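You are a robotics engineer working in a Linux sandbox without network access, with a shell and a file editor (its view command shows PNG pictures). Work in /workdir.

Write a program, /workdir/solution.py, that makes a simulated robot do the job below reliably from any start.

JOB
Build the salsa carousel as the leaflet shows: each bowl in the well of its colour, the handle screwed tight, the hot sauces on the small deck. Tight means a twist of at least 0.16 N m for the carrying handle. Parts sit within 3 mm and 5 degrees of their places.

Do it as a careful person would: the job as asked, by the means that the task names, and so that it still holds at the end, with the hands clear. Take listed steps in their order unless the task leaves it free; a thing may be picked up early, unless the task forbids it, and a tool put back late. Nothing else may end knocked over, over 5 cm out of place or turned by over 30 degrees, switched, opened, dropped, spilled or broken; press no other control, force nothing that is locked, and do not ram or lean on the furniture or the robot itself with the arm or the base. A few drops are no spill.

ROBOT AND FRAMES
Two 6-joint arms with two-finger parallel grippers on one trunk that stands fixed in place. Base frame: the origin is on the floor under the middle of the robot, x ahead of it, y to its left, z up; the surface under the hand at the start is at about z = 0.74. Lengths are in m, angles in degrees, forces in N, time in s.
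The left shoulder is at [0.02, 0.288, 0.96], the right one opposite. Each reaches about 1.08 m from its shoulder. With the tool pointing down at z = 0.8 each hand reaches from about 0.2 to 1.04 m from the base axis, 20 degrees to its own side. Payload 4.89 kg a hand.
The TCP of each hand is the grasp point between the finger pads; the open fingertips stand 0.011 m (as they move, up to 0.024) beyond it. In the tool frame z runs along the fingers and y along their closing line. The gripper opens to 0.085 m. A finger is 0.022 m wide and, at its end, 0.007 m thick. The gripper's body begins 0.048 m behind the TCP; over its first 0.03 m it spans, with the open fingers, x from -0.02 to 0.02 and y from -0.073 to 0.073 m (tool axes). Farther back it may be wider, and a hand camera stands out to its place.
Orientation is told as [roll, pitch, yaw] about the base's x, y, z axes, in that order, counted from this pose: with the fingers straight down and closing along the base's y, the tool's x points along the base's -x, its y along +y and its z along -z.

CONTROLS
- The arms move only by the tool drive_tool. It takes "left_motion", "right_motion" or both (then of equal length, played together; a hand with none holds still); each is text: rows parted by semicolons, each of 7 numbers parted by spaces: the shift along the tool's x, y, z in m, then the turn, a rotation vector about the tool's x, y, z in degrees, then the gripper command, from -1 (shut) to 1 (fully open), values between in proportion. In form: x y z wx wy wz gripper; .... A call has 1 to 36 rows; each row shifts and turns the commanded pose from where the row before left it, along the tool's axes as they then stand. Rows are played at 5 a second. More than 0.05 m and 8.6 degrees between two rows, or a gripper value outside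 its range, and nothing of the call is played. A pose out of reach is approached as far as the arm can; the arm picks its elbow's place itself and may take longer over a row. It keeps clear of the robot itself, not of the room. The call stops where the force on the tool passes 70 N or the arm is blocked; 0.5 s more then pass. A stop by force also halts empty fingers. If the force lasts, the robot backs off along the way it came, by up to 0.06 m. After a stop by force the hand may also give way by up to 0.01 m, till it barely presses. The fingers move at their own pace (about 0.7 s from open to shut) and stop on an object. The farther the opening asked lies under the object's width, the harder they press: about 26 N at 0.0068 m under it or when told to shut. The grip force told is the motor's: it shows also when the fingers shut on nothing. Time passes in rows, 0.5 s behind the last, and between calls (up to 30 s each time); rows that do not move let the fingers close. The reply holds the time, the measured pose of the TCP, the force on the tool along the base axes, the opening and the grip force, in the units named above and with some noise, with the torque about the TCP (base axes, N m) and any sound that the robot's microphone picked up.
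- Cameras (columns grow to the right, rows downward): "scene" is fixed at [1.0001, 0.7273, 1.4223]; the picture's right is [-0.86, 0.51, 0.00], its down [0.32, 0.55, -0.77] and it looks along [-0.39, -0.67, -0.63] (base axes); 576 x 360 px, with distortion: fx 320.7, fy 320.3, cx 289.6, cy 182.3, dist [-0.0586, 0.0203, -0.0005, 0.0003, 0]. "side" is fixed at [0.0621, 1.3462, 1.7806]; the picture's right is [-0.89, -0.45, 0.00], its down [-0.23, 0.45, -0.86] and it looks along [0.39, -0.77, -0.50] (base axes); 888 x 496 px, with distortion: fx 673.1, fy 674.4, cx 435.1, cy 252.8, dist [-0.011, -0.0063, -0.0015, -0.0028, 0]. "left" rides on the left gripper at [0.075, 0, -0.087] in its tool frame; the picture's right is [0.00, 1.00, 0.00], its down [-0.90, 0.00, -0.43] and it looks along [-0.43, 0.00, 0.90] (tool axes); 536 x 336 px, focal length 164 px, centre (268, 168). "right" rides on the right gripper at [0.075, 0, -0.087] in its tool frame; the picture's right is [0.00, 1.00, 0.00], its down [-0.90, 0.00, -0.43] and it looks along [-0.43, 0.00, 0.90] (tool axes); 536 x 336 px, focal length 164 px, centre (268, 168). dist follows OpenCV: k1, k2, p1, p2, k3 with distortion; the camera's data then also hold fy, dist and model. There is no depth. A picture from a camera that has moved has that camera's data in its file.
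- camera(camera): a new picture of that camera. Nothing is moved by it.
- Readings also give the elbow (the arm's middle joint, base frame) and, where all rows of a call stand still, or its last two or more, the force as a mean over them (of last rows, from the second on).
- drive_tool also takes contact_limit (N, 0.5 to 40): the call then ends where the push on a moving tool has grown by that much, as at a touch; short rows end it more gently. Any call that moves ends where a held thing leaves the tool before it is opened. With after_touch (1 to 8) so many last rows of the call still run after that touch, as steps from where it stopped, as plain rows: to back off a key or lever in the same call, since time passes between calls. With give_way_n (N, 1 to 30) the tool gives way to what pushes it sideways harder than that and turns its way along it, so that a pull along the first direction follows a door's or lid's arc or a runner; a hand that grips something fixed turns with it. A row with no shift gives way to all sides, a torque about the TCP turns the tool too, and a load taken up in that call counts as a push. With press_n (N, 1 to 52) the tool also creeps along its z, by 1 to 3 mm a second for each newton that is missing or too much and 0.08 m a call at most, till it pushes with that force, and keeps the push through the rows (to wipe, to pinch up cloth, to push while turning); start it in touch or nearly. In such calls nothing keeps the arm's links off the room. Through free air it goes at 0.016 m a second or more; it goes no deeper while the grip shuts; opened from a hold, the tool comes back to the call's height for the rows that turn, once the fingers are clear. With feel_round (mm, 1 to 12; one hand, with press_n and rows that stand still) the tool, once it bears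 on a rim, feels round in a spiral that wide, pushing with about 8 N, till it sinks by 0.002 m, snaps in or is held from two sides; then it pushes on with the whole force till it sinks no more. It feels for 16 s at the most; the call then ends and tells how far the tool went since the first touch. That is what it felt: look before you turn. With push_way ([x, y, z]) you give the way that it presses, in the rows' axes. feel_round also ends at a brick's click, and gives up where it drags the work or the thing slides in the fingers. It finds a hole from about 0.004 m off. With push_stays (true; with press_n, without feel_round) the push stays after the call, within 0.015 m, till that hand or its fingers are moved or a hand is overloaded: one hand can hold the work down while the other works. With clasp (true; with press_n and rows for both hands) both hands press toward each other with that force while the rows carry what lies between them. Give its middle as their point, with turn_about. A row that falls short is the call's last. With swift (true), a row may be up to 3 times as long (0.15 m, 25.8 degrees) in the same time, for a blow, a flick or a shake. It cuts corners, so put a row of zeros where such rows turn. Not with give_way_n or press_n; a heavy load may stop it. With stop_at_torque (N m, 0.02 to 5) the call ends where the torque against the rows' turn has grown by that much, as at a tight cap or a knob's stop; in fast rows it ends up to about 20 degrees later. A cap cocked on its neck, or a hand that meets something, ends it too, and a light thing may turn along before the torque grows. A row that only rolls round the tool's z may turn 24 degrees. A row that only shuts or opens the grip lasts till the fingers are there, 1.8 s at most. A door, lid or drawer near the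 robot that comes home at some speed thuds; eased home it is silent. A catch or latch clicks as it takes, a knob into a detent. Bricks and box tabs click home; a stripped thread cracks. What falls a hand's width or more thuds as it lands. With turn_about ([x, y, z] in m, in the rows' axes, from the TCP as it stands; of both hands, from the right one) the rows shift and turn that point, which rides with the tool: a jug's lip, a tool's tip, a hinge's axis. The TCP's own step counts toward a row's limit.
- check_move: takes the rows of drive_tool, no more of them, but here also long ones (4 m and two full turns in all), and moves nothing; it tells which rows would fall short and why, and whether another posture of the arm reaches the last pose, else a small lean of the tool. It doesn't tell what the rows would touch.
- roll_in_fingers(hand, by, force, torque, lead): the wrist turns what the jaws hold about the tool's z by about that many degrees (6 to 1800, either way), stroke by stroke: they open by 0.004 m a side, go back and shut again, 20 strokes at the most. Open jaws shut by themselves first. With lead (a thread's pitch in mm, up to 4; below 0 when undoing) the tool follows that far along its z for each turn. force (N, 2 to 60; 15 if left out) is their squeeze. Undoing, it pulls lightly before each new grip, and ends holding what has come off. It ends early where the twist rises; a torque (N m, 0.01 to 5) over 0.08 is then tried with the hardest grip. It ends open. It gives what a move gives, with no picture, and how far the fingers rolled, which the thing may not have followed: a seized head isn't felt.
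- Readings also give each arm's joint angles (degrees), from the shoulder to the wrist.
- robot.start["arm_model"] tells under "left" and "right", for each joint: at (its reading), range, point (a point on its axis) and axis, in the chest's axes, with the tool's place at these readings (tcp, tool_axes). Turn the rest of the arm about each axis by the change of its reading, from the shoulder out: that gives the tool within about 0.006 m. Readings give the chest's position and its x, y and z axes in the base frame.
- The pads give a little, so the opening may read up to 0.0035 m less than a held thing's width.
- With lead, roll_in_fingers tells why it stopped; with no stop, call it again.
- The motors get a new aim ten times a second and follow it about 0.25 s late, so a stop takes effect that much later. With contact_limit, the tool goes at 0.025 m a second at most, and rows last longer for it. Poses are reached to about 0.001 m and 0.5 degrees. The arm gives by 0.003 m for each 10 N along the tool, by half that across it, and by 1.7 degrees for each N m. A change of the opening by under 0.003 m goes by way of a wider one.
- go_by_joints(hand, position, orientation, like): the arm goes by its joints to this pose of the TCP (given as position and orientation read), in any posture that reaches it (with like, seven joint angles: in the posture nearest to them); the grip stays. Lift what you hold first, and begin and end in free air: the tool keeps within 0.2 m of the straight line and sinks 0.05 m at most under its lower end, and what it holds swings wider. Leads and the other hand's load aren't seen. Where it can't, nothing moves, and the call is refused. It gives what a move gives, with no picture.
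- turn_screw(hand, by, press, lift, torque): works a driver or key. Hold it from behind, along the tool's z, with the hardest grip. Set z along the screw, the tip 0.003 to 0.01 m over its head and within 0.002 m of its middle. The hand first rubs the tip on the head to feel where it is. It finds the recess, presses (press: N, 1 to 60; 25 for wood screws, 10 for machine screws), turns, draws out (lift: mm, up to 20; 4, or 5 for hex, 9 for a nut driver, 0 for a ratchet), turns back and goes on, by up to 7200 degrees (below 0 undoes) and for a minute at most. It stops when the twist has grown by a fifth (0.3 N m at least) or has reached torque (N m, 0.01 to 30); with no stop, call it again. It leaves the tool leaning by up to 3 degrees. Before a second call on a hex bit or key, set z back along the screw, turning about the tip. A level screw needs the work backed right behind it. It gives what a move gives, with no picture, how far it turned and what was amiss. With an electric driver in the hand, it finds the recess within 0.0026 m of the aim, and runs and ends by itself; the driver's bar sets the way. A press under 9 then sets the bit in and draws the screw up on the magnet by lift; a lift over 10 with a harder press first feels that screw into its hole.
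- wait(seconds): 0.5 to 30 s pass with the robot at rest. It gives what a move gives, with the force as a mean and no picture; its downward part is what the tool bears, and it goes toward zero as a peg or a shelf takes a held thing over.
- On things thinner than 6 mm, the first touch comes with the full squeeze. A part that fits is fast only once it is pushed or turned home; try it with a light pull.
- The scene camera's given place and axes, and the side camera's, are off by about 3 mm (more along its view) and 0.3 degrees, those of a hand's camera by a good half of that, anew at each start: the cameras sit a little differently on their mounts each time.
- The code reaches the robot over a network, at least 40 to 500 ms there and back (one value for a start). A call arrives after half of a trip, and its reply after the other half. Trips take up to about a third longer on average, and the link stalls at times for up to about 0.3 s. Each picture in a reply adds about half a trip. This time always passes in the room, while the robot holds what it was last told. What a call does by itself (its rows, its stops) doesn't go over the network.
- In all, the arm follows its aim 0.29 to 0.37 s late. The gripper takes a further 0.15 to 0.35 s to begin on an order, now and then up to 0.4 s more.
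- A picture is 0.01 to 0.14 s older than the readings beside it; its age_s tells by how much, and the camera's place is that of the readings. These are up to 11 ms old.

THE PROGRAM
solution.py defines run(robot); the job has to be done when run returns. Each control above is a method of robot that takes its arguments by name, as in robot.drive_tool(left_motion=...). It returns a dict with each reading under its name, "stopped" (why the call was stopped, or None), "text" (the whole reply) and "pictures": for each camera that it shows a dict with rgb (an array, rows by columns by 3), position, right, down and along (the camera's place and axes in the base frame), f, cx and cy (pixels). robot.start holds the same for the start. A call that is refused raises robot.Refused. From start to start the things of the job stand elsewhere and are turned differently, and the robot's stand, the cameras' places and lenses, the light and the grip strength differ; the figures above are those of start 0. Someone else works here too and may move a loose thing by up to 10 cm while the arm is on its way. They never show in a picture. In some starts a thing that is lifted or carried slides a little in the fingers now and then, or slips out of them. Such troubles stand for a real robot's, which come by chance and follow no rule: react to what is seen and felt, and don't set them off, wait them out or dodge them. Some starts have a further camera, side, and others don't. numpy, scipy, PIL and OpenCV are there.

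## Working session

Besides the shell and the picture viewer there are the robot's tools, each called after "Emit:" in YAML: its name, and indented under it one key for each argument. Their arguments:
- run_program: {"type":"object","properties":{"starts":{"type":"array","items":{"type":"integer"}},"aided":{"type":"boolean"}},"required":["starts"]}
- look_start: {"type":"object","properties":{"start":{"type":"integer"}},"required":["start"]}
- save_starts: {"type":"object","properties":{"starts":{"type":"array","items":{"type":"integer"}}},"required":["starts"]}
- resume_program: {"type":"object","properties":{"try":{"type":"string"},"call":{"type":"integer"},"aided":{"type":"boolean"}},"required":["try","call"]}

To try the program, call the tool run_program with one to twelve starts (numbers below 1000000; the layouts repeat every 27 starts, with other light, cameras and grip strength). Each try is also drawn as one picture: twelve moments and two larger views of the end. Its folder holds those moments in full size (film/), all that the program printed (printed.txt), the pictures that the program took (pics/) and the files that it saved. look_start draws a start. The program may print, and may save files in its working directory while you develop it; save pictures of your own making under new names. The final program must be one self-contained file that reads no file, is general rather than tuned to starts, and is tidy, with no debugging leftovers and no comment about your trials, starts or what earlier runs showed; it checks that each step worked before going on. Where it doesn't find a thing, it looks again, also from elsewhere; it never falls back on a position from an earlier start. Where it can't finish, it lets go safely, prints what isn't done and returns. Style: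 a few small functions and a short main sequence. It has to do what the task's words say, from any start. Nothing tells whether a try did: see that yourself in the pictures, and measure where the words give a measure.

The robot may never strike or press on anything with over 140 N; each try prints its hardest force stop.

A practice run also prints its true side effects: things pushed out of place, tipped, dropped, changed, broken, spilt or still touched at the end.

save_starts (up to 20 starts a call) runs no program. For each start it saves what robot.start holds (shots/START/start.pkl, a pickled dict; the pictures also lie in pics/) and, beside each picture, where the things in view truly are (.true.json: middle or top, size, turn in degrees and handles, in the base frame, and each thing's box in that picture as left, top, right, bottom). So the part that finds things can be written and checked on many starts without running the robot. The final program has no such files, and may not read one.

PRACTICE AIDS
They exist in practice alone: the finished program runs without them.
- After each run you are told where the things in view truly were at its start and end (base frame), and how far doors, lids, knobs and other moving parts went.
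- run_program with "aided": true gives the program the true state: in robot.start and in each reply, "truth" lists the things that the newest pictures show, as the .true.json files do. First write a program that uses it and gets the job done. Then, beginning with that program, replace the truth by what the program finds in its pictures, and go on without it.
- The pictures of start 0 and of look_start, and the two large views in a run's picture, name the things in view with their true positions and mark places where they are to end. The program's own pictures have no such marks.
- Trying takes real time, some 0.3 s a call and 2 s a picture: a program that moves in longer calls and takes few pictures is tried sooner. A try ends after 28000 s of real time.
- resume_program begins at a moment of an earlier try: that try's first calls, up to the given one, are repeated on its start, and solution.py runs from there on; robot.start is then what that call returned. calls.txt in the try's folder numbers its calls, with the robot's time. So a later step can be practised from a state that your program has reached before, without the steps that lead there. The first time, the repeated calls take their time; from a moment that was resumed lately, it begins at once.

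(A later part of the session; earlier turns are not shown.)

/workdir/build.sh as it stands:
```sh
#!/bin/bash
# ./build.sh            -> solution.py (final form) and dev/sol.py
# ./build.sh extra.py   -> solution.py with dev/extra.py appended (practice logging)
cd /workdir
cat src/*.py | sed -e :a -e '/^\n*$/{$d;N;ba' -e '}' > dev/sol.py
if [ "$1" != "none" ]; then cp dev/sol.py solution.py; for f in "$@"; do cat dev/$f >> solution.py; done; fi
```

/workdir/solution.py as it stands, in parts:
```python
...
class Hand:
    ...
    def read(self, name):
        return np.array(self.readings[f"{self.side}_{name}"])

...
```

```bash
cd /workdir && cat src/50_hands.py src/60_plans.py src/70_looks.py
```

```text
# ---------------------------------------------------------------- moving a hand

class Hand:
    def __init__(self, robot, side, readings):
        self.robot, self.side, self.readings = robot, side, readings
        self.camera, self.other, self.opening = Camera(), None, OPEN
        self.held, self.hold = None, None

    def read(self, name):
        return np.array(self.readings[f"{self.side}_{name}"])

    @property
    def pose(self):
        return frame(self.read("position"), turn("xyz", self.read("orientation")) @ FINGERS_DOWN)

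    @property
    def balls(self):
        own, arm = hand_balls(float(self.read("width"))), posture(self.side, self.pose)[0]
        return np.r_[np.c_[outward(self.pose, own[:, :3]), own[:, 3]], np.insert(arm, 3, LINK_RADIUS, axis=1)]

    @property
    def load(self):
        """The held part, posed in the tool frame."""
        return self.held and Part(self.held.kind, self.hold)

    def picture(self):
        picture = self.robot.camera(camera=self.side)["pictures"][self.side]
        return View(picture, self.camera, np.r_[self.balls, self.other.balls])

    def rows(self, poses):
        steps = np.linalg.inv([self.pose, *poses[:-1]]) @ poses
        rows = np.c_[steps[:, :3, 3], Rotation.from_matrix(steps[:, :3, :3]).as_rotvec(degrees=True)]
        text = "; ".join(" ".join(f"{value:.5f}" for value in (*row, 2 * self.opening / OPEN - 1)) for row in rows)
        return {f"{self.side}_motion": text}

    def command(self, control, **arguments):
        """Calls one of the robot's controls; tells why it stopped early, if it did."""
        try:
            self.readings.update(getattr(self.robot, control)(**arguments))
        except self.robot.Refused as refusal:
            raise Trouble(f"the robot refused a move: {refusal}") from refusal
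        for hand in (self, self.other):
            hand.follow_load()
        return self.readings["stopped"]

    def follow_load(self):
        part = self.held
        if part:
            part.pose = self.pose @ self.hold
            if self.read("width") < 0.4 * part.kind.grip[0] * MM or self.read("grip_force") < 5:
                self.held, part.found = None, False
                raise Trouble(f"the {part.kind.name} slipped out of the fingers")

    def drive(self, poses, **options):
        for first in range(0, len(poses), 36):
            chunk = np.array(poses[first:first + 36])
            stopped = self.command("drive_tool", **self.rows(chunk), **options)
            if stopped or "press_n" not in options and length((self.pose - chunk[-1])[:3, 3]) > 0.02:
                return stopped or "the arm fell short"
        return None

    def can_follow(self, poses):
        every = len(poses) // 36 + 1
        try:
            reply = self.robot.check_move(**self.rows(poses[::-every][::-1]))
        except self.robot.Refused:
            return False
        return "fall short" not in reply["text"]

    def go_straight(self, goal, step=0.01, **options):
        return self.drive(path(coordinates(self.pose), coordinates(goal, near=self.pose), step=step), **options)

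    def feel_to(self, goal, limit=4):
        """Moves slowly; tells whether a touch ended the move."""
        return bool(self.go_straight(goal, 0.005, contact_limit=limit))

    def settle(self, goal, within=0.5 * MM):
        for _ in range(6):
            miss = (goal - self.pose)[:3, 3]
            if length(miss * (1, 1, 0.3)) < within and angle_between(goal, self.pose) < 0.8:
                return
            self.go_straight(shifted(goal, -0.2 * miss), 0.005)

    def set_opening(self, opening):
        self.opening = min(opening, OPEN)
        self.drive([self.pose])


def coordinates(pose, near=None):
    """A tool pose as position, swing from the vertical and yaw; the yaw lies within half a turn of near's."""
    tip = swing(-UP, pose[:3, 2])
    yaw, about = bearing(tip.inv().apply(-pose[:3, 0])), 0 if near is None else coordinates(near)[5]
    return np.r_[pose[:3, 3], tip.as_rotvec(degrees=True)[:2], about + (yaw - about + 180) % 360 - 180]


def tool_pose(x, y, z, about_x=0, about_y=0, yaw=0):
    tip = Rotation.from_rotvec((about_x, about_y, 0), degrees=True).as_matrix()
    return frame((x, y, z), tip @ turn("z", yaw) @ FINGERS_DOWN)


def path(*stations, step):
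    """Tool poses, a row apart, through stations given as coordinates."""
    poses = []
    for start, end in zip(stations, stations[1:]):
        way = end - start
        count = int(max(length(way[:3]) / step, (length(way[3:5]) + abs(way[5])) / min(400 * step, 8))) + 1
        poses += [tool_pose(*station) for station in np.linspace(start, end, count + 1)[1:]]
    return np.array(poses)


# ---------------------------------------------------------------- choosing poses and routes

GRIP_TILTS = (*range(-165, 16, 15), 25, 35, *range(45, 181, 15))
FINGER_ROOM = 0.016


def body(hand, poses, opening, load=None):
    """Middles and radii of the balls that fill the hand, its load and its arm, at each tool pose."""
    balls, links = hand_balls(opening), posture(hand.side, poses)[0]
    if load:
        balls = np.r_[balls, np.insert(shell(load)[::2], 3, 0, axis=1)]
    radii = np.r_[balls[:, 3], np.full(links.shape[1], LINK_RADIUS + 0.012)]
    return np.concatenate([outward(poses, balls[:, :3]), links], 1), radii


def clearance(scene, middles, radii, part=None):
    """For each body: its least gap from the obstacles and the other parts, and its arm's from the table."""
    arm = radii > LINK_RADIUS
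    return np.minimum((scene.distance(middles, part) - radii).min(1),
                      (scene.floor_distance(middles[:, arm]) - radii[arm]).min(1))


def room(scene, hand, poses):
    """For tool poses: the least gap from the things and from the other arm."""
    def coarse(sizes):
        return (sizes > 0.01) | (np.arange(len(sizes)) % 10 == 0)

    (middles, radii), other = body(hand, poses, max(hand.opening, float(hand.read("width"))), hand.load), hand.other.balls
    drops = (0, 0.05, 0.1, 0.15) if hand.other.held else (0,)  # it has yet to set its load down
    other, own = np.concatenate([other[coarse(other[:, 3])] - (0, 0, drop, 0) for drop in drops]), coarse(radii)
    apart = (cdist(middles[:, own].reshape(-1, 3), other[:, :3]) - other[:, 3]).min(1).reshape(-1, own.sum())
    return np.minimum(clearance(scene, middles, radii, hand.held), (apart - radii[own]).min(1) - 0.02)


def risk(gaps):
    return np.where(gaps > 1.5 * MM, 0.04 / np.clip(gaps, MM, 0.04), np.inf)


def hover(pose, opening, load=None):
    """The pose, raised till the hand and its load are above the things on the table."""
    balls = hand_balls(opening)
    lowest = (outward(pose, balls[:, :3])[..., 2] - balls[:, 3]).min(-1)
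    if load:
        lowest = np.minimum(lowest, outward(pose, shell(load))[..., 2].min(-1))
    raised = pose.copy()
    raised[..., 2, 3] += np.maximum(HOVER - lowest, 0)
    return raised


def shaft_costs(scene, hand, poses, part, rise):
    """What it costs to come straight down on the part to these tool poses, and to leave the same way."""
    opening, costs = part.kind.grip[0] * MM + FINGER_ROOM, (lean(poses, -UP) / 35) ** 2
    costs += np.maximum(*(posture(hand.side, shifted(poses, UP * height))[1] for height in (0, rise)))
    gaps = np.where(np.isfinite(costs) & (lean(poses, -UP) < 80), 1.0, 0.0)
    for height in rise * np.array([0, 0.12, 0.3, 0.6, 1]):
        left = gaps > 0
        raised = body(hand, shifted(poses[left], UP * height), opening)
        gaps[left] = np.minimum(gaps[left], clearance(scene, *raised, part))
    return costs + risk(gaps)


@lru_cache(None)
def grips(kind):
    """Tool poses in the part's frame, by tilt and by spin; the fingers close across the part's axis."""
    (width, low), poses = np.array(kind.grip) * MM, []
    for tilt in GRIP_TILTS:
        axes = turn("y", -tilt) @ FINGERS_DOWN
        corner = (fingertip(width) - 0.01) * abs(axes[2, 2]) + 0.011 * abs(axes[0, 2])
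        poses.append(spins(15) @ frame(UP * (low + corner) - 0.01 * axes[:, 2], axes))
    return np.array(poses)


def finger_lifts(scene, part, poses):
    """How far each grasp must be raised so that the hand clears the table, the boards and the part itself."""
    width, lifts = part.kind.grip[0] * MM, np.full(len(poses), np.inf)
    wide, shut = hand_balls(width + FINGER_ROOM), hand_balls(width)
    for lift in np.linspace(0, min(part.kind.height / 2, 0.01), 6):
        left = np.flatnonzero(np.isinf(lifts) & (lean(poses, -UP) < 80))
        raised = shifted(poses[left], UP * lift)
        gaps = [(distance(outward(raised, balls[:, :3])) - balls[:, 3]).min(1) for distance, balls in
                ((scene.floor_distance, wide), (scene.floor_distance, shut), (part.distance, wide))]
        lifts[left[np.min(gaps, 0) > 1.4 * MM]] = lift
    return lifts


def rise_from(pose):
    return max(HOVER - pose[2, 3], 0.04)


def choose_grasps(scene, hands, part, start, place):
    """Yields (hand, grip), the best first, that serve both to take the part from a pose and to set it in its place."""
    options, goal, turns, choices = grips(part.kind), place.pose(), 360 // place.spin_step, []
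    picks = start @ options
    lifts = finger_lifts(scene, Part(part.kind, start), picks.reshape(-1, 4, 4)).reshape(options.shape[:2])
    usable = np.isfinite(lifts)
    picks[usable, 2, 3] += lifts[usable]
    for hand in hands:
        costs = 3 * lifts / min(part.kind.height / 2, 0.01) + 4 * length(start[:3, 3] - SHOULDERS[hand.side])
        costs += sum(6 * (angle_between(picks, pose) < 40) for pose in part.failed_grasps)
        costs[usable] += shaft_costs(scene, hand, picks[usable], part, rise_from(start))
        for tilt in (tilt for other, tilt in place.dead_ends if other is hand):
            costs[abs(lean(options) - tilt) < 20] = np.inf
        for tilt in np.flatnonzero(np.isfinite(costs).any(1)):
            placing = shaft_costs(scene, hand, goal @ options[tilt], part, rise_from(goal))
            costs[tilt] += np.tile(placing.reshape(turns, -1).min(0), turns)
        choices += [(costs[index], hand, picks[index]) for index in zip(*np.nonzero(np.isfinite(costs)))]
    for _, hand, pick in sorted(choices, key=lambda choice: choice[0]):
        yield hand, np.linalg.inv(start) @ pick


def choose_spins(scene, hand, goal, spin_step):
    """The goal's spins, the best first, at which the hand can set down what it holds."""
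    tools = goal @ spins(spin_step) @ np.linalg.inv(hand.hold)
    costs = shaft_costs(scene, hand, tools, hand.held, rise_from(goal)) + angle_between(tools, hand.pose) / 200
    return [spins(spin_step)[number] for number in np.argsort(costs) if np.isfinite(costs[number])]


def route_room(scene, hand, stations):
    """The least gap along a route; below 0 if it leads out of the arm's reach."""
    poses = path(*stations, step=0.02)
    reached = np.isfinite(posture(hand.side, poses)[1])
    return room(scene, hand, poses).min() if reached[reached.argmax():].all() else -1


def plain_routes(scene, hand, goal, _):
    """Yields lists of stations from the hand to the goal: straight, round about, or over the top."""
    start, near, home = coordinates(hand.pose), coordinates(goal, near=hand.pose), coordinates(parking(scene, hand))
    for end in (near, near - (0, 0, 0, 0, 0, np.sign(near[5] - start[5]) * 360)):
        yield start, end
        yield start, np.r_[start[:3], end[3:]], end
        yield start, np.r_[end[:3], start[3:]], end
        for way in compass(np.arange(0, 360, 45)):
            yield start, end + (*0.11 * way, 0, 0, 0), end
        for height in min(start[2], end[2]) + np.array([0.04, 0.08, 0.14, 0.22]):
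            over_start, over_end = (np.r_[at[:2], max(at[2], height), at[3:]] for at in (start, end))
            middle = (over_start + over_end) / 2
            yield start, over_start, over_end, end
            yield start, middle - (0.12, 0, 0, 0, 0, 0), end
            yield start, over_start, np.r_[home[:2], middle[2], 0, 0, middle[5]], over_end, end


def detours(scene, hand, goal, least_gap):
    """Yields a few routes that are found by growing a tree of random free moves."""
    start, end, spread = coordinates(hand.pose), coordinates(goal), np.array([0.25, 0.35, 0.17, 50, 50, 100])
    chance, branches, wanted = np.random.default_rng(0), [(start,)], 5
    for _ in range(600):
        wish = (start + end) / 2 + spread * (chance.uniform(-1, 1, 6) + (0, 0, 1, 0, 0, 0))
        branch = min(branches, key=lambda branch: length((wish - branch[-1]) / spread))
        station = (2 * branch[-1] + wish) / 3
        if wanted and route_room(scene, hand, (branch[-1], station)) > least_gap:
            branches.append((*branch, station))
            if route_room(scene, hand, (station, end)) > least_gap:
                wanted -= 1
                yield *branch, station, end


def find_route(scene, hand, goal, routes):
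    """Poses along the roomiest route that the arm can follow, or None; a load stays over the table."""
    (at_start, at_goal), options = room(scene, hand, np.array([hand.pose, goal])) - 0.004, []
    for stations in routes(scene, hand, goal, min(at_start, 0.015)):
        gap, poses = route_room(scene, hand, stations), path(*stations, step=0.025 if hand.held else 0.04)
        overhang = max(BRINK - scene.from_edge(poses[:, :3, 3]).min(), 0) if hand.held else 0
        if gap > min(at_start, 0.005):
            options.append((len(poses) + 2000 * (max(min(at_start, at_goal, 0.03) - gap, 0) + overhang), poses))
    options.sort(key=lambda option: option[0])
    return next((poses for _, poses in options[:5] if hand.can_follow(poses)), None)


def travel(scene, hand, goal, routes=plain_routes):
    """Takes the hand through free air to the goal; tells whether there was a way."""
    poses = find_route(scene, hand, goal, routes)
    stopped = poses is not None and hand.drive(poses)
    if stopped:
        raise Trouble(f"the {hand.side} arm was stopped on its way: {stopped}")
    return poses is not None


def parking(scene, hand):
    return tool_pose(0.36, max(scene.table.pose[1, 3] + 0.31, -0.4) if hand.side == "right" else 0.45, 1.08)


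def park(scene, hand):
    """Takes a hand out of the work unless it holds something; where the other arm is in its way, that goes first."""
    def parked(hand):
        goal = parking(scene, hand)
        return (hand.held or length((goal - hand.pose)[:3, 3]) < 0.02
                or any(travel(scene, hand, goal, routes) for routes in (plain_routes, detours)))

    if not (parked(hand) or parked(hand.other) and parked(hand)):
        raise Trouble(f"the {hand.side} arm found no way out of the work")


@lru_cache(None)
def viewpoints():
    """Tool poses whose camera has the origin in the middle of the picture's free part."""
    tips = [(0, 0)] + [tuple(compass(way)[:2] * angle) for angle in (20, 35, 50) for way in range(0, 360, 30)]
    return np.array([tool_pose(0, 0, 0, *tip, yaw) @ frame(-CAMERA_PLACE - UP * distance)
                     for distance in (0.28, 0.33, 0.4) for tip in tips for yaw in range(-150, 151, 30)])


def look_at(scene, hand, target, preference):
    """A picture of the target from the best reachable viewpoint, as a list; preference gives costs for tool poses."""
    poses = shifted(viewpoints(), target)
    costs = posture(hand.side, poses)[1] + preference(poses) + 12 * length(outward(poses, CAMERA_PLACE[None])[:, 0] - target)
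    costs[hover(poses, OPEN)[:, 2, 3] > poses[:, 2, 3] + 0.005] = np.inf
    best = np.argsort(costs)[:300]
    poses, costs = poses[best], costs[best] + risk(room(scene, hand, poses[best]) - 0.01)
    for number in np.argsort(costs)[:18:3]:
        if np.isfinite(costs[number]) and travel(scene, hand, poses[number]):
            return [hand.picture()]
    return []


# ---------------------------------------------------------------- looking round

def first_look(hands):
    """Pictures from high above the furniture, whose place isn't known yet."""
    views = [hand.picture() for hand in hands]
    for hand in hands:
        beside = hand.pose[1, 3] + (0.16 if hand.side == "left" else 0.06)
        for yaw in (70, 0, -70):
            if hand.go_straight(tool_pose(0.7, beside, 1.07, yaw=yaw), 0.04):
                raise Trouble(f"the {hand.side} arm was stopped on its way")
            views.append(hand.picture())
    return views


def sweep(scene, hands, yaws=(-60, 0, 60)):
    """Pictures of the whole table, each free hand taking its own side."""
    views, yaws = [], itertools.cycle(yaws)
    for hand in (hand for hand in hands if not hand.held):
        park(scene, hand.other)
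        for column, across in enumerate((0.68, 0.88, 1.08) if hand.side == "left" else (0.12, 0.3, 0.5)):
            for deep in (0.06, 0.2, 0.34, 0.5)[::(-1) ** column]:
                wish = tool_pose(0, 0, 0, yaw=next(yaws))
                target = outward(scene.table.pose, (deep, across, 0))
                if scene.distance(target[None], *scene.parts)[0] > 0:
                    views += look_at(scene, hand, target, lambda poses: angle_between(poses, wish) / 15)
    return views


def survey(scene, hands):
    views = first_look(hands)
    scene.map_furniture(Mosaic(views))
    views += sweep(scene, hands)
    calibrate([hand.camera for hand in hands], views, scene.table)
    mosaic = Mosaic(views)
    scene.map_furniture(mosaic)
    scene.search(mosaic)
    locate(scene, hands, *scene.parts)


def inspect(scene, hand, points, count):
    """Pictures of the points from different sides, past the other arm and its load."""
    target, views, arm = points.mean(0), [], hand.other.balls

    def covered(eye):
        return (behind_balls(points, eye, arm) | hidden(points, eye, filter(None, [hand.other.held]))).mean()

    def preference(poses):
        eyes, which = np.unique(outward(poses, CAMERA_PLACE[None])[:, 0].round(3), axis=0, return_inverse=True)
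        costs = np.array([25 * covered(eye) for eye in eyes])[which.ravel()]
        costs += sum(np.maximum(8 - lean(poses, unit(target - view.eye)) / 6, 0) for view in views)
        costs += 60 * np.maximum((target[1] - poses[:, 1, 3]) * np.sign(SHOULDERS[hand.side][1]), 0)
        return costs + abs(lean(poses, -UP) - 40) / 25 + angle_between(poses, hand.pose) / 80

    for _ in range(count):
        views += look_at(scene, hand, target, preference)
    return views


def nearest_free(hands, point):
    return min((hand for hand in hands if not hand.held), key=lambda hand: length(point - SHOULDERS[hand.side]))


def locate(scene, hands, *needed):
    """Looks for missing parts where they were last seen, then for those that are needed all over the table."""
    def search(views):
        mosaic = Mosaic(views)
        scene.search(mosaic)
        scene.search(mosaic, TABLE + np.array([22, 34, 44, 52, 70, 122, 134, 160]) * MM)

    for part in scene.parts:
        if not part.found and part.pose is not None:
            hand = nearest_free(hands, part.base)
            park(scene, hand.other)
            search(inspect(scene, hand, part.base * (1, 1, 0) + circle(0.1, TABLE + 0.05)[0], 4))
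    for yaws in ((-60, 0, 60), (100, 30, -30, -100)):
        if not all(part.found for part in needed):
            search(sweep(scene, hands, yaws))
```

```bash
cd /workdir && cat src/80_handling.py src/90_job.py; cat dev/log.py; cat dev/sum.sh dev/lg.sh
```

```text
# ---------------------------------------------------------------- handling a part

def approach(scene, part, grasps):
    """Brings the open fingers round the part, looking at it twice on the way; gives the hand."""
    opening = part.kind.grip[0] * MM + FINGER_ROOM
    for hand, grip in itertools.islice(grasps, 8):
        park(scene, hand.other)
        if travel(scene, hand, hover(shifted(part.pose @ grip, UP * 0.05), opening)):
            break
    else:
        raise NoWay(f"no way was found to take the {part.kind.name}")
    planned, known, hand.opening = part.middle, scene.others(), opening
    for height in (0.035, 0):
        views = [hand.picture()]
        scene.confirm(views, planned, part)
        scene.measure(part, views)
        if scene.others() != known or length(part.middle - planned) > 0.006:
            raise Trouble(f"the {part.kind.name} or a thing near it isn't where it was")
        grasp = part.pose @ grip
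        if not height:
            hand.settle(shifted(grasp, UP * 0.035), MM)
        if hand.feel_to(shifted(grasp, UP * height)) and (hand.pose - grasp)[2, 3] > 0.003:
            part.give_up(grasp)
            raise Trouble(f"the hand met something on its way to the {part.kind.name}")
    return hand


def pick_up(scene, hands, part, place):
    """Takes the part with a grip that also suits its place; gives the hand that holds it."""
    if lean(part.pose) > 60 and not any(choose_grasps(scene, hands, part, part.pose, place)):
        part.swap_ends()
    hand = approach(scene, part, choose_grasps(scene, hands, part, part.pose, place))
    opening = hand.opening
    hand.set_opening(0)
    if abs(hand.read("width") - part.kind.grip[0] * MM) > 0.005:
        hand.set_opening(opening)
        part.give_up(hand.pose)
        raise Trouble(f"the fingers missed the {part.kind.name}")
    hand.held, hand.hold, part.built_in = part, np.linalg.inv(hand.pose) @ part.pose, False
    aside = scene.sidestep(part)
    if aside.any():
        hand.feel_to(shifted(hand.pose, UP * 0.012))
        hand.feel_to(shifted(hand.pose, aside), 8)
    hand.go_straight(shifted(hand.pose, UP * 0.02), 0.005)
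    leave_brink(scene, hand)
    rise(hand)
    return hand


def leave_brink(scene, hand):
    """Carries the load low over the table away from its edge, as far as there is room."""
    start, wanted = coordinates(hand.pose), BRINK - scene.from_edge(hand.held.middle)
    for depth, lift, slant in itertools.product(np.arange(wanted, 0.02, -0.03), (0, 0.035), (0, 0.5, -0.5, 1, -1)):
        steps = (0, 0, 0), (0, 0, lift), (depth, slant * depth, lift), (depth, slant * depth, rise_from(hand.held.pose))
        stations = [start + (*step, 0, 0, 0) for step in steps]
        poses = path(*stations[:3], step=0.012)
        if route_room(scene, hand, stations) > 0.005 and hand.can_follow(poses):
            hand.drive(poses)
            return


def rise(hand):
    hand.go_straight(hover(hand.pose, float(hand.read("width")), hand.load), 0.02)


def let_go(hand):
    hand.held = None
    hand.set_opening(hand.read("width") + FINGER_ROOM)
    hand.go_straight(shifted(hand.pose, UP * 0.045))
    rise(hand)
    hand.opening = OPEN


def measure_load(scene, hand, views):
    """Finds how the held part lies in the fingers by now."""
    part, others = hand.held, scene.others(hand.held)
    fitted, score = best_fit([part], views, others)
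    if score < 0.55:
        slides = [hand.pose @ frame((0, 0, 0.01), turn("y", angle)) @ frame((0, 0, -0.01)) @ hand.hold
                  for angle in (0, -20, 20)]
        guesses = [Part(part.kind, shifted(pose, -UP * sag)) for pose in slides for sag in (0, 0.008, 0.018, 0.03)]
        fitted, score = best_fit(guesses, views, others)
    if score < 0.4:
        raise Trouble(f"the {part.kind.name} can't be made out in the fingers")
    part.pose, hand.hold = fitted.pose, np.linalg.inv(hand.pose) @ fitted.pose


def insert(scene, hand, goal, depth):
    """Lowers the held part along its guide, feeling round where it sticks; tells whether it got home."""
    home, near_enough = goal @ np.linalg.inv(hand.hold), 1.7 * MM + hand.held.kind.radius / 40

    def height():
        return (hand.pose - home)[2, 3]

    aside, entry = scene.sidestep(Part(hand.held.kind, goal)), shifted(home, UP * (depth + 0.005))
    above = shifted(home, aside + UP * max(height(), depth + 0.01))
    if not hand.can_follow(np.array([above, entry, home])):
        park(scene, hand.other)
    hand.go_straight(above)
    if aside.any() and hand.feel_to(shifted(entry, aside)) or hand.feel_to(entry):
        return False
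    hand.settle(shifted(home, UP * (depth + 0.004)))
    for _ in range(3):
        start = np.inf
        while start - height() > 0.002:
            start, on_guide = height(), height() < depth - 0.004
            aim = max(start - (0.03 if on_guide else 0.01), -0.002)
            hand.feel_to(shifted(home, UP * aim), 7 if on_guide and aim > 0 else 4)
            if aim < 0 and height() < near_enough:
                return True
        hand.drive([hand.pose] * 2, press_n=8, feel_round=3, push_way=(-hand.pose[2, :3]).tolist())
        home = shifted(hand.pose, -UP * height())
    return height() < near_enough


def in_the_way(scene, part, goal):
    return [other for other in scene.others(part) if not other.built_in
            and length((shell(other) - goal[:3, 3])[:, :2]).min() < part.kind.radius + 0.01]


def bring_over(scene, hand, place):
    """Carries the held part over its place; gives the spin at which it is to be set down."""
    part, goal = hand.held, place.pose()
    in_the_open = shifted(goal, scene.sidestep(Part(part.kind, goal)))
    park(scene, hand.other)
    for other in in_the_way(scene, part, goal):
        raise NoWay(f"the {other.kind.name} is in the way of the {part.kind.name}")
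    for spin in choose_spins(scene, hand, goal, place.spin_step)[:8]:
        if travel(scene, hand, hover(in_the_open @ spin @ np.linalg.inv(hand.hold), OPEN, hand.load)):
            return spin
    place.dead_ends += (hand, lean(hand.hold)),
    raise NoWay(f"no way was found to set the {part.kind.name} down")


def set_down(scene, hand, place):
    """Brings the held part over its place, has the other hand's camera check both, and puts it there."""
    part = hand.held
    for _ in range(4):
        spin = bring_over(scene, hand, place)
        planned, before, known = place.pose(), part.pose, scene.others()
        views = inspect(scene, hand.other, sketch(part, Part(part.kind, planned)), 2) + [hand.picture()]
        measure_load(scene, hand, views)
        scene.measure_carousel(views)
        scene.confirm(views, planned[:3, 3], part)
        if scene.others() != known:
            locate(scene, (hand, hand.other))
            if not set(known) <= set(scene.others()):
                raise Trouble(f"a thing near the place of the {part.kind.name} isn't where it was")
            continue
        if length((place.pose() - planned)[:3, 3]) > 0.008 or angle_between(before, part.pose) > 10:
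            continue
        if insert(scene, hand, place.pose() @ spin, place.depth):
            let_go(hand)
            return check_seat(scene, hand, part, place, spin)
        rise(hand)
    raise Trouble(f"the {part.kind.name} did not go into its place")


def check_seat(scene, hand, part, place, spin):
    """Measures a part that was just set down; if it seems to sit badly, again with more pictures."""
    views = [hand.picture(), hand.other.picture()]
    for more in (0, 3):
        part.pose = place.pose() @ spin
        views += inspect(scene, hand, sketch(part), more)
        scene.measure_carousel(views)
        part.found = scene.measure(part, views)
        if place.holds(part):
            return
        park(scene, hand.other)


def move(scene, hands, part, place):
    holder = next((hand for hand in hands if hand.held is part), None)
    set_down(scene, holder or pick_up(scene, hands, part, place), place)


def set_aside(scene, hands, part, onward=None):
    """Puts the part on a free spot, upright if it can; given a place onward, so that it can be taken there next."""
    kind = part.kind
    for tip, spin in [(0, 0), *((tip, spin) for tip in kind.leans if 60 < tip < 120 for spin in (180, 130, 230))]:
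        for spot in scene.free_spots(part, kind.bound if tip else kind.radius):
            pose = shifted(resting_pose(kind, tip, spin), spot)
            with contextlib.suppress(NoWay):
                if not onward or any(choose_grasps(scene, hands, part, pose, onward)):
                    return move(scene, hands, part, Place(pose.copy))
    raise NoWay(f"no way was found to set the {kind.name} aside")


def recover(scene, hands):
    """Leaves both hands empty and above the table, having put down what they held."""
    for hand in hands:
        with contextlib.suppress(Trouble):
            rise(hand)
            if hand.held:
                set_aside(scene, hands, hand.held)
        with contextlib.suppress(Trouble):
            if hand.held:
                hand.feel_to(shifted(hand.pose, UP * (TABLE - shell(hand.held)[:, 2].min())))
                hand.held.found = False
                let_go(hand)
        hand.set_opening(OPEN)


# ---------------------------------------------------------------- the job

HANDLE_LOOSE, HANDLE_TIGHT = 162.5 * MM, 155 * MM  # its height on the rod
CAROUSEL_TOPS = np.array([(0, 0, 0.304), (0.022, 0.037, 0.24), (0.022, -0.037, 0.24)])  # over handle and far sauces
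TWIST = 0.3


def attempts(scene, hands, work, part, *details):
    """Repeats the work on a part, looking again and clearing the hands in between, till it reports success."""
    for _ in range(12):
        try:
            needed = part, scene.top_plate or part
            locate(scene, hands, *needed)
            for missing in set(needed) - set(scene.others()):
                raise Impossible(f"the {missing.kind.name} is nowhere to be seen")
            if work(scene, hands, part, *details):
                part.built_in = True
                return
        except Trouble as trouble:
            print(f"Trying again: {trouble}.")
            recover(scene, hands)
    raise Impossible(f"all tries with the {part.kind.name} have failed")


def bring(scene, hands, part, place):
    """Tells whether the part sits in its place; if not, takes it there or does the next thing toward that."""
    goal = place.pose()
    if place.holds(part):
        part.pose = frame(goal[:3, 3], part.pose[:3, :3])
        return True
    for other in in_the_way(scene, part, goal):
        set_aside(scene, hands, other)
    try:
        move(scene, hands, part, place)
    except NoWay:
        make_way(scene, hands, part, place)
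    return False


def make_way(scene, hands, part, place):
    """Puts the part where a better grip can be had, or else takes a thing away that may hinder."""
    ends = np.array([part.middle, place.pose()[:3, 3]])
    gaps = {other: other.distance(ends).min() for other in scene.others(part) if not other.built_in}
    crowd = sorted((other for other in gaps if gaps[other] < 0.12), key=gaps.get)
    crowd.insert(0 if lean(part.pose) > 120 else len(crowd), part)
    for thing, onward in [(part, place), *((thing, None) for thing in crowd)]:
        with contextlib.suppress(NoWay):
            return set_aside(scene, hands, thing, onward)
        recover(scene, hands)
    place.dead_ends = ()
    raise Trouble(f"no way was found to take the {part.kind.name} to its place")


def make_reachable(scene, hands, foot):
    """Tells whether the foot stands level where the carousel's top can be worked from above; if not, moves it."""
    def reached(spot):
        tops = np.array([tool_pose(*top) for top in spot + CAROUSEL_TOPS])
        return np.isfinite([posture(hand.side, tops)[1] for hand in hands]).any(0).all()

    if lean(foot.pose) < 1 and reached(foot.base + (0.003, 0, 0)):
        return True
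    for spot in sorted(scene.ground(FOOT.radius + 0.006), key=lambda spot: length(spot - foot.base)):
        if reached(spot + (0.015, 0, 0)):
            return bring(scene, hands, foot, Place(frame(spot).copy))
    raise Impossible("there is no level ground for the foot within reach")


def screw_on(scene, hands, handle, place):
    """Sets the handle on the rod and turns it; tells whether it resists the twist and is seen screwed down."""
    if not place.holds(handle, sunk=0.012):
        return bring(scene, hands, handle, place)
    grasps = choose_grasps(scene, hands, handle, handle.pose, place)
    hand = approach(scene, handle, ((hand, grip) for hand, grip in grasps if lean(grip, -UP) < 1))
    hand.settle(tool_pose(*handle.base[:2], hand.pose[2, 3], yaw=coordinates(hand.pose)[5]))
    roll = partial(hand.command, "roll_in_fingers", hand=hand.side, force=15)
    resisted = any(roll(by=1200, torque=TWIST, lead=1.25) for _ in range(4))
    let_go(hand)
    tight = scene.on_rod(HANDLE_TIGHT)
    handle.pose = tight.pose()
    handle.found = scene.measure(handle, inspect(scene, hand, sketch(handle), 2))
    return resisted and tight.holds(handle)


def look_over(scene, hands, _):
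    """Measures what stands in the wells from all round; the bowls tell how far the large deck has turned."""
    shown, views, deck = [scene.small_deck, *scene.bowls.values(), *scene.bottles], [], scene.large_deck
    for hand in hands:
        park(scene, hand.other)
        views += inspect(scene, hand, sketch(*shown), 3)
    for part in shown:
        scene.measure(part, views, may_tip=not part.kind.wells)
    turns = [bearing(inward(deck.pose, part.base) @ turn("z", deck.kind.wells[colour]))
             for colour, part in scene.bowls.items()]
    deck.pose = deck.pose @ frame(axes=turn("z", np.median(turns)))
    return True


def share_out(scene):
    """Pairs the hot sauces with the small deck's wells from left to right; the farthest well comes first."""
    wells = sorted(map(scene.small_deck.well, SMALL_DECK.wells), key=lambda well: well.pose()[1, 3])
    pairs = zip(sorted(scene.bottles, key=lambda part: part.base[1] if part.found else 0), wells)
    return sorted(pairs, key=lambda pair: -pair[1].pose()[0, 3])


def build(scene, hands):
    """The leaflet's steps in their order; what stands in the wells is checked again at the end."""
    step = partial(attempts, scene, hands)
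    step(make_reachable, scene.foot)
    step(bring, scene.ring, scene.on_rod(24 * MM))
    step(bring, scene.large_deck, scene.on_rod(34 * MM))
    bowls = [(part, scene.large_deck.well(colour)) for colour, part in scene.bowls.items()]
    for part, well in bowls:
        step(bring, part, well)
    step(bring, scene.spacer, scene.on_rod(70 * MM))
    step(bring, scene.small_deck, scene.on_rod(120 * MM, spin=30, spin_step=120))  # a well toward the robot
    step(screw_on, scene.handle, scene.on_rod(HANDLE_LOOSE))
    sauces = share_out(scene)
    for part, well in sauces:
        step(bring, part, well)
    step(look_over, scene.small_deck)
    for part, well in bowls + sauces:
        step(bring, part, well)


def run(robot):
    readings, scene = dict(robot.start), Scene()
    left, right = hands = Hand(robot, "left", readings), Hand(robot, "right", readings)
    left.other, right.other = right, left
    try:
        survey(scene, hands)
        build(scene, hands)
        print("The carousel is built.")
    except (Trouble, Impossible) as reason:
        left_over = [part.kind.name for part in scene.parts if not (part.built_in and part.found)]
        print(f"Stopped, as {reason}. Not done: {', '.join(left_over) or 'the last check'}.")
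        recover(scene, hands)
    for hand in hands if scene.table else ():
        with contextlib.suppress(Trouble):
            park(scene, hand)


# ================= practice logging (not part of the final program)
import pickle, time, traceback, builtins
np.set_printoptions(suppress=True, precision=1, linewidth=200)
_LOG = open('log.txt', 'w'); _SHOTS = []; _STATE = {}; _T0 = time.time()
def log(*a): builtins.print('%4d %5.0f' % (_STATE.get('n', 0), _STATE.get('clock', 0)), *a, file=_LOG, flush=True)
def print(*a): builtins.print(*a); log('PRINT', *a)
class _Spy:
    def __init__(s, robot): s._r = robot; s.start = robot.start; s.Refused = robot.Refused; _STATE['read'] = dict(robot.start)
    def __getattr__(s, name):
        def call(**k):
            _STATE['n'] = _STATE.get('n', 0) + 1
            try: r = getattr(s._r, name)(**k)
            except s.Refused as e: log('REFUSED', name, str(e)[:300]); raise
            if name == 'camera':
                p = dict(r['pictures'][k['camera']]); p['cam'] = k['camera']; p['truth'] = r.get('truth'); p['n'] = _STATE['n']
                p['read'] = {a: b for a, b in _STATE['read'].items() if a.startswith(('left_', 'right_'))}
                p['rgb'] = cv2.imencode('.png', np.asarray(p['rgb'], np.uint8))[1]
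                sc = _STATE.get('scene'); p['parts'] = sc and [(q.pose, q.found, q.built_in) for q in sc.parts]
                p['mounts'] = {h.side: (h.camera.mount, h.camera.table_colour) for h in _STATE.get('hands', ())}
                p['furniture'] = sc and sc.table and [[(b.pose, b.size) for b in g] for g in ([sc.table], sc.boards, sc.obstacles)]
                _SHOTS.append(p); log('  picture', len(_SHOTS) - 1, k['camera'])
                for t in r.get('truth') or []:
                    old = _STATE.setdefault('was', {}).setdefault(t['name'], [])
                    if not any(length(np.subtract(t['centre'], c)) < 0.006 for c in old):
                        if 'shirt' not in t['name'] and len(old) >= (3 if 'bottle' in t['name'] else 1): log('  TRUE new place', t['name'], t['centre'], 'tilt', t['tilt'])
                        old.append(t['centre'])
                if r.get('truth'): _STATE['truth'] = [t for q in _SHOTS[-3:] for t in q['truth'] or []]
            elif name == 'check_move':
                if 'short' in r['text'] or not _STATE.get('cm'): log('  check', {a: b for a, b in r.items() if a not in ('truth',)}); _STATE['cm'] = 1
            else:
                _STATE['read'].update(r); _STATE['clock'] = r['clock']; h = k.get('hand') or ('left' if 'left_motion' in k else 'right')
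                rows = np.array([[float(v) for v in x.split()] for x in k.get(h + '_motion', '0 0 0 0 0 0 0').split(';')])
                extra = {a: b for a, b in r.items() if a not in ('stopped', 'text', 'clock', 'truth', 'pictures', 'chest position', 'chest axes') and not a.startswith(('left_', 'right_')) and 'joints allow' not in a}
                log(' ', h[0], name[:5], '%dx %.0fmm' % (len(rows), np.linalg.norm(rows[:, :3], axis=1).sum() * 1000), {a: b for a, b in k.items() if 'motion' not in a} or '', np.array(r[h + '_position']) * 1000, np.array(r[h + '_orientation']),
                    'F', np.array(r[h + '_ft_force']), 'Tz', r[h + '_ft_torque'][2], 'w', r[h + '_width'], r[h + '_grip_force'], r['stopped'] or '', extra or '')
            return r
        return call
def _trace(name):
    f = globals()[name]
    def g(*a, **k):
        log(name.upper(), *[x.kind.name if isinstance(x, Part) else x.side for x in a if isinstance(x, (Part, Hand))])
        return f(*a, **k)
    globals()[name] = g
for _n in ('sweep', 'pick_up', 'set_down', 'set_aside', 'insert', 'screw_on', 'look_over', 'approach', 'locate', 'recover', 'draw_foot_near', 'inspect', 'turn_over', 'detours', 'check_seat'):
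    if _n in globals(): _trace(_n)
def _err(p):
    names = {'foot': 'carousel foot', 'hot sauce': 'hot sauce bottle'}
    T = [t for t in _STATE.get('truth', []) if t['name'].replace('salsa ', '') == names.get(p.kind.name, p.kind.name)]
    if not T: return ''
    t = min(T[::-1], key=lambda t: round(length(p.middle - t['centre']), 2)); return 'TRUE err %s tilt %s' % ((p.middle - t['centre']) * 1000, t['tilt'])
def _show(p): return '%-15s' % p.kind.name + (' %s lean %.1f %s' % (p.base * 1000, lean(p.pose), _err(p)) if p.found else ' LOST')
_init, _hinit, _search, _best = Scene.__init__, Hand.__init__, Scene.search, best_fit
def _i(s): _init(s); _STATE['scene'] = s
def _hi(s, *a): _hinit(s, *a); _STATE.setdefault('hands', []).append(s)
def _s(s, *a, **k):
    lost = [p for p in s.parts if not p.found]; _STATE['quiet'] = 1; _search(s, *a, **k); _STATE['quiet'] = 0
    for p in lost: log('  search', _show(p))
def best_fit(guesses, views, *a, **k):
    q, score = _best(guesses, views, *a, **k)
    if not _STATE.get('quiet'): log('    fit', _show(replace(q, found=True)), 'moved', (q.base - guesses[0].base) * 1000, 'sup %.2f' % score, len(views), 'views')
    return q, score
Scene.__init__, Hand.__init__, Scene.search = _i, _hi, _s
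_run = run
def run(robot):
    try: _STATE['out'] = _run(_Spy(robot)); globals().get('_after', lambda r: 0)(_Spy(robot))
    except Exception: print(traceback.format_exc()[-1200:])
    finally:
        pickle.dump(_SHOTS, open('shots.pkl', 'wb')); print('END calls', _STATE['n'], 'pics', len(_SHOTS), 'real %.0f cpu %.0f MB %d' % (time.time() - _T0, time.process_time(), __import__('resource').getrusage(0).ru_maxrss >> 10))
#!/bin/bash
for d in /workdir/runs/$1*; do [ -f $d/log.txt ] || continue; echo -n "$(basename $d): "; grep "PICK_UP\|SET_ASIDE\|PRINT Try\|feel_round\|SWEEP\|roll_" $d/log.txt | uniq | head -40 | awk '{k=$3; if($0~/feel_round/)printf "~"; else if($0~/roll_/) printf "@"; else if(k=="PRINT")printf " !%s",$1; else if(k=="SET_ASIDE") printf " aside"; else if(k=="SWEEP") printf " SW"; else printf " %s:%s",$1,substr($4,1,3)}'; echo; done
#!/bin/bash
# lg.sh run from to : compact log between call numbers
awk -v a=$2 -v b=$3 '$1>=a && $1<=b' /workdir/runs/$1/log.txt | grep -v "drive 1x [0-3]mm  .*] Tz [-0-9.]* w [0-9.]* [0-9.]*  $" | sed -e 's/the force on the tool changed.*/TOUCH/; s/; the commanded pose.*//; s/stopped in row//; s/ (\(left\|right\) hand)//; s/{.contact_limit.: \([0-9.]*\)}/cl\1/; s/LOCATE.*/LOCATE/; s/  */ /g' | grep -v "${4:-zzzz}" | cut -c1-${W:-200}
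```

```bash
cd /workdir && ./build.sh log.py && python -c "import ast;ast.parse(open('solution.py').read())" && nproc && free -m && du -sh runs && df -h /workdir | tail -1
```

```text
2
               total        used        free      shared  buff/cache   available
Mem:            3984         369        3073          13         778        3614
Swap:              0           0           0
2.9G	runs
/dev/vda        252G  4.4G   77G   6% /
```

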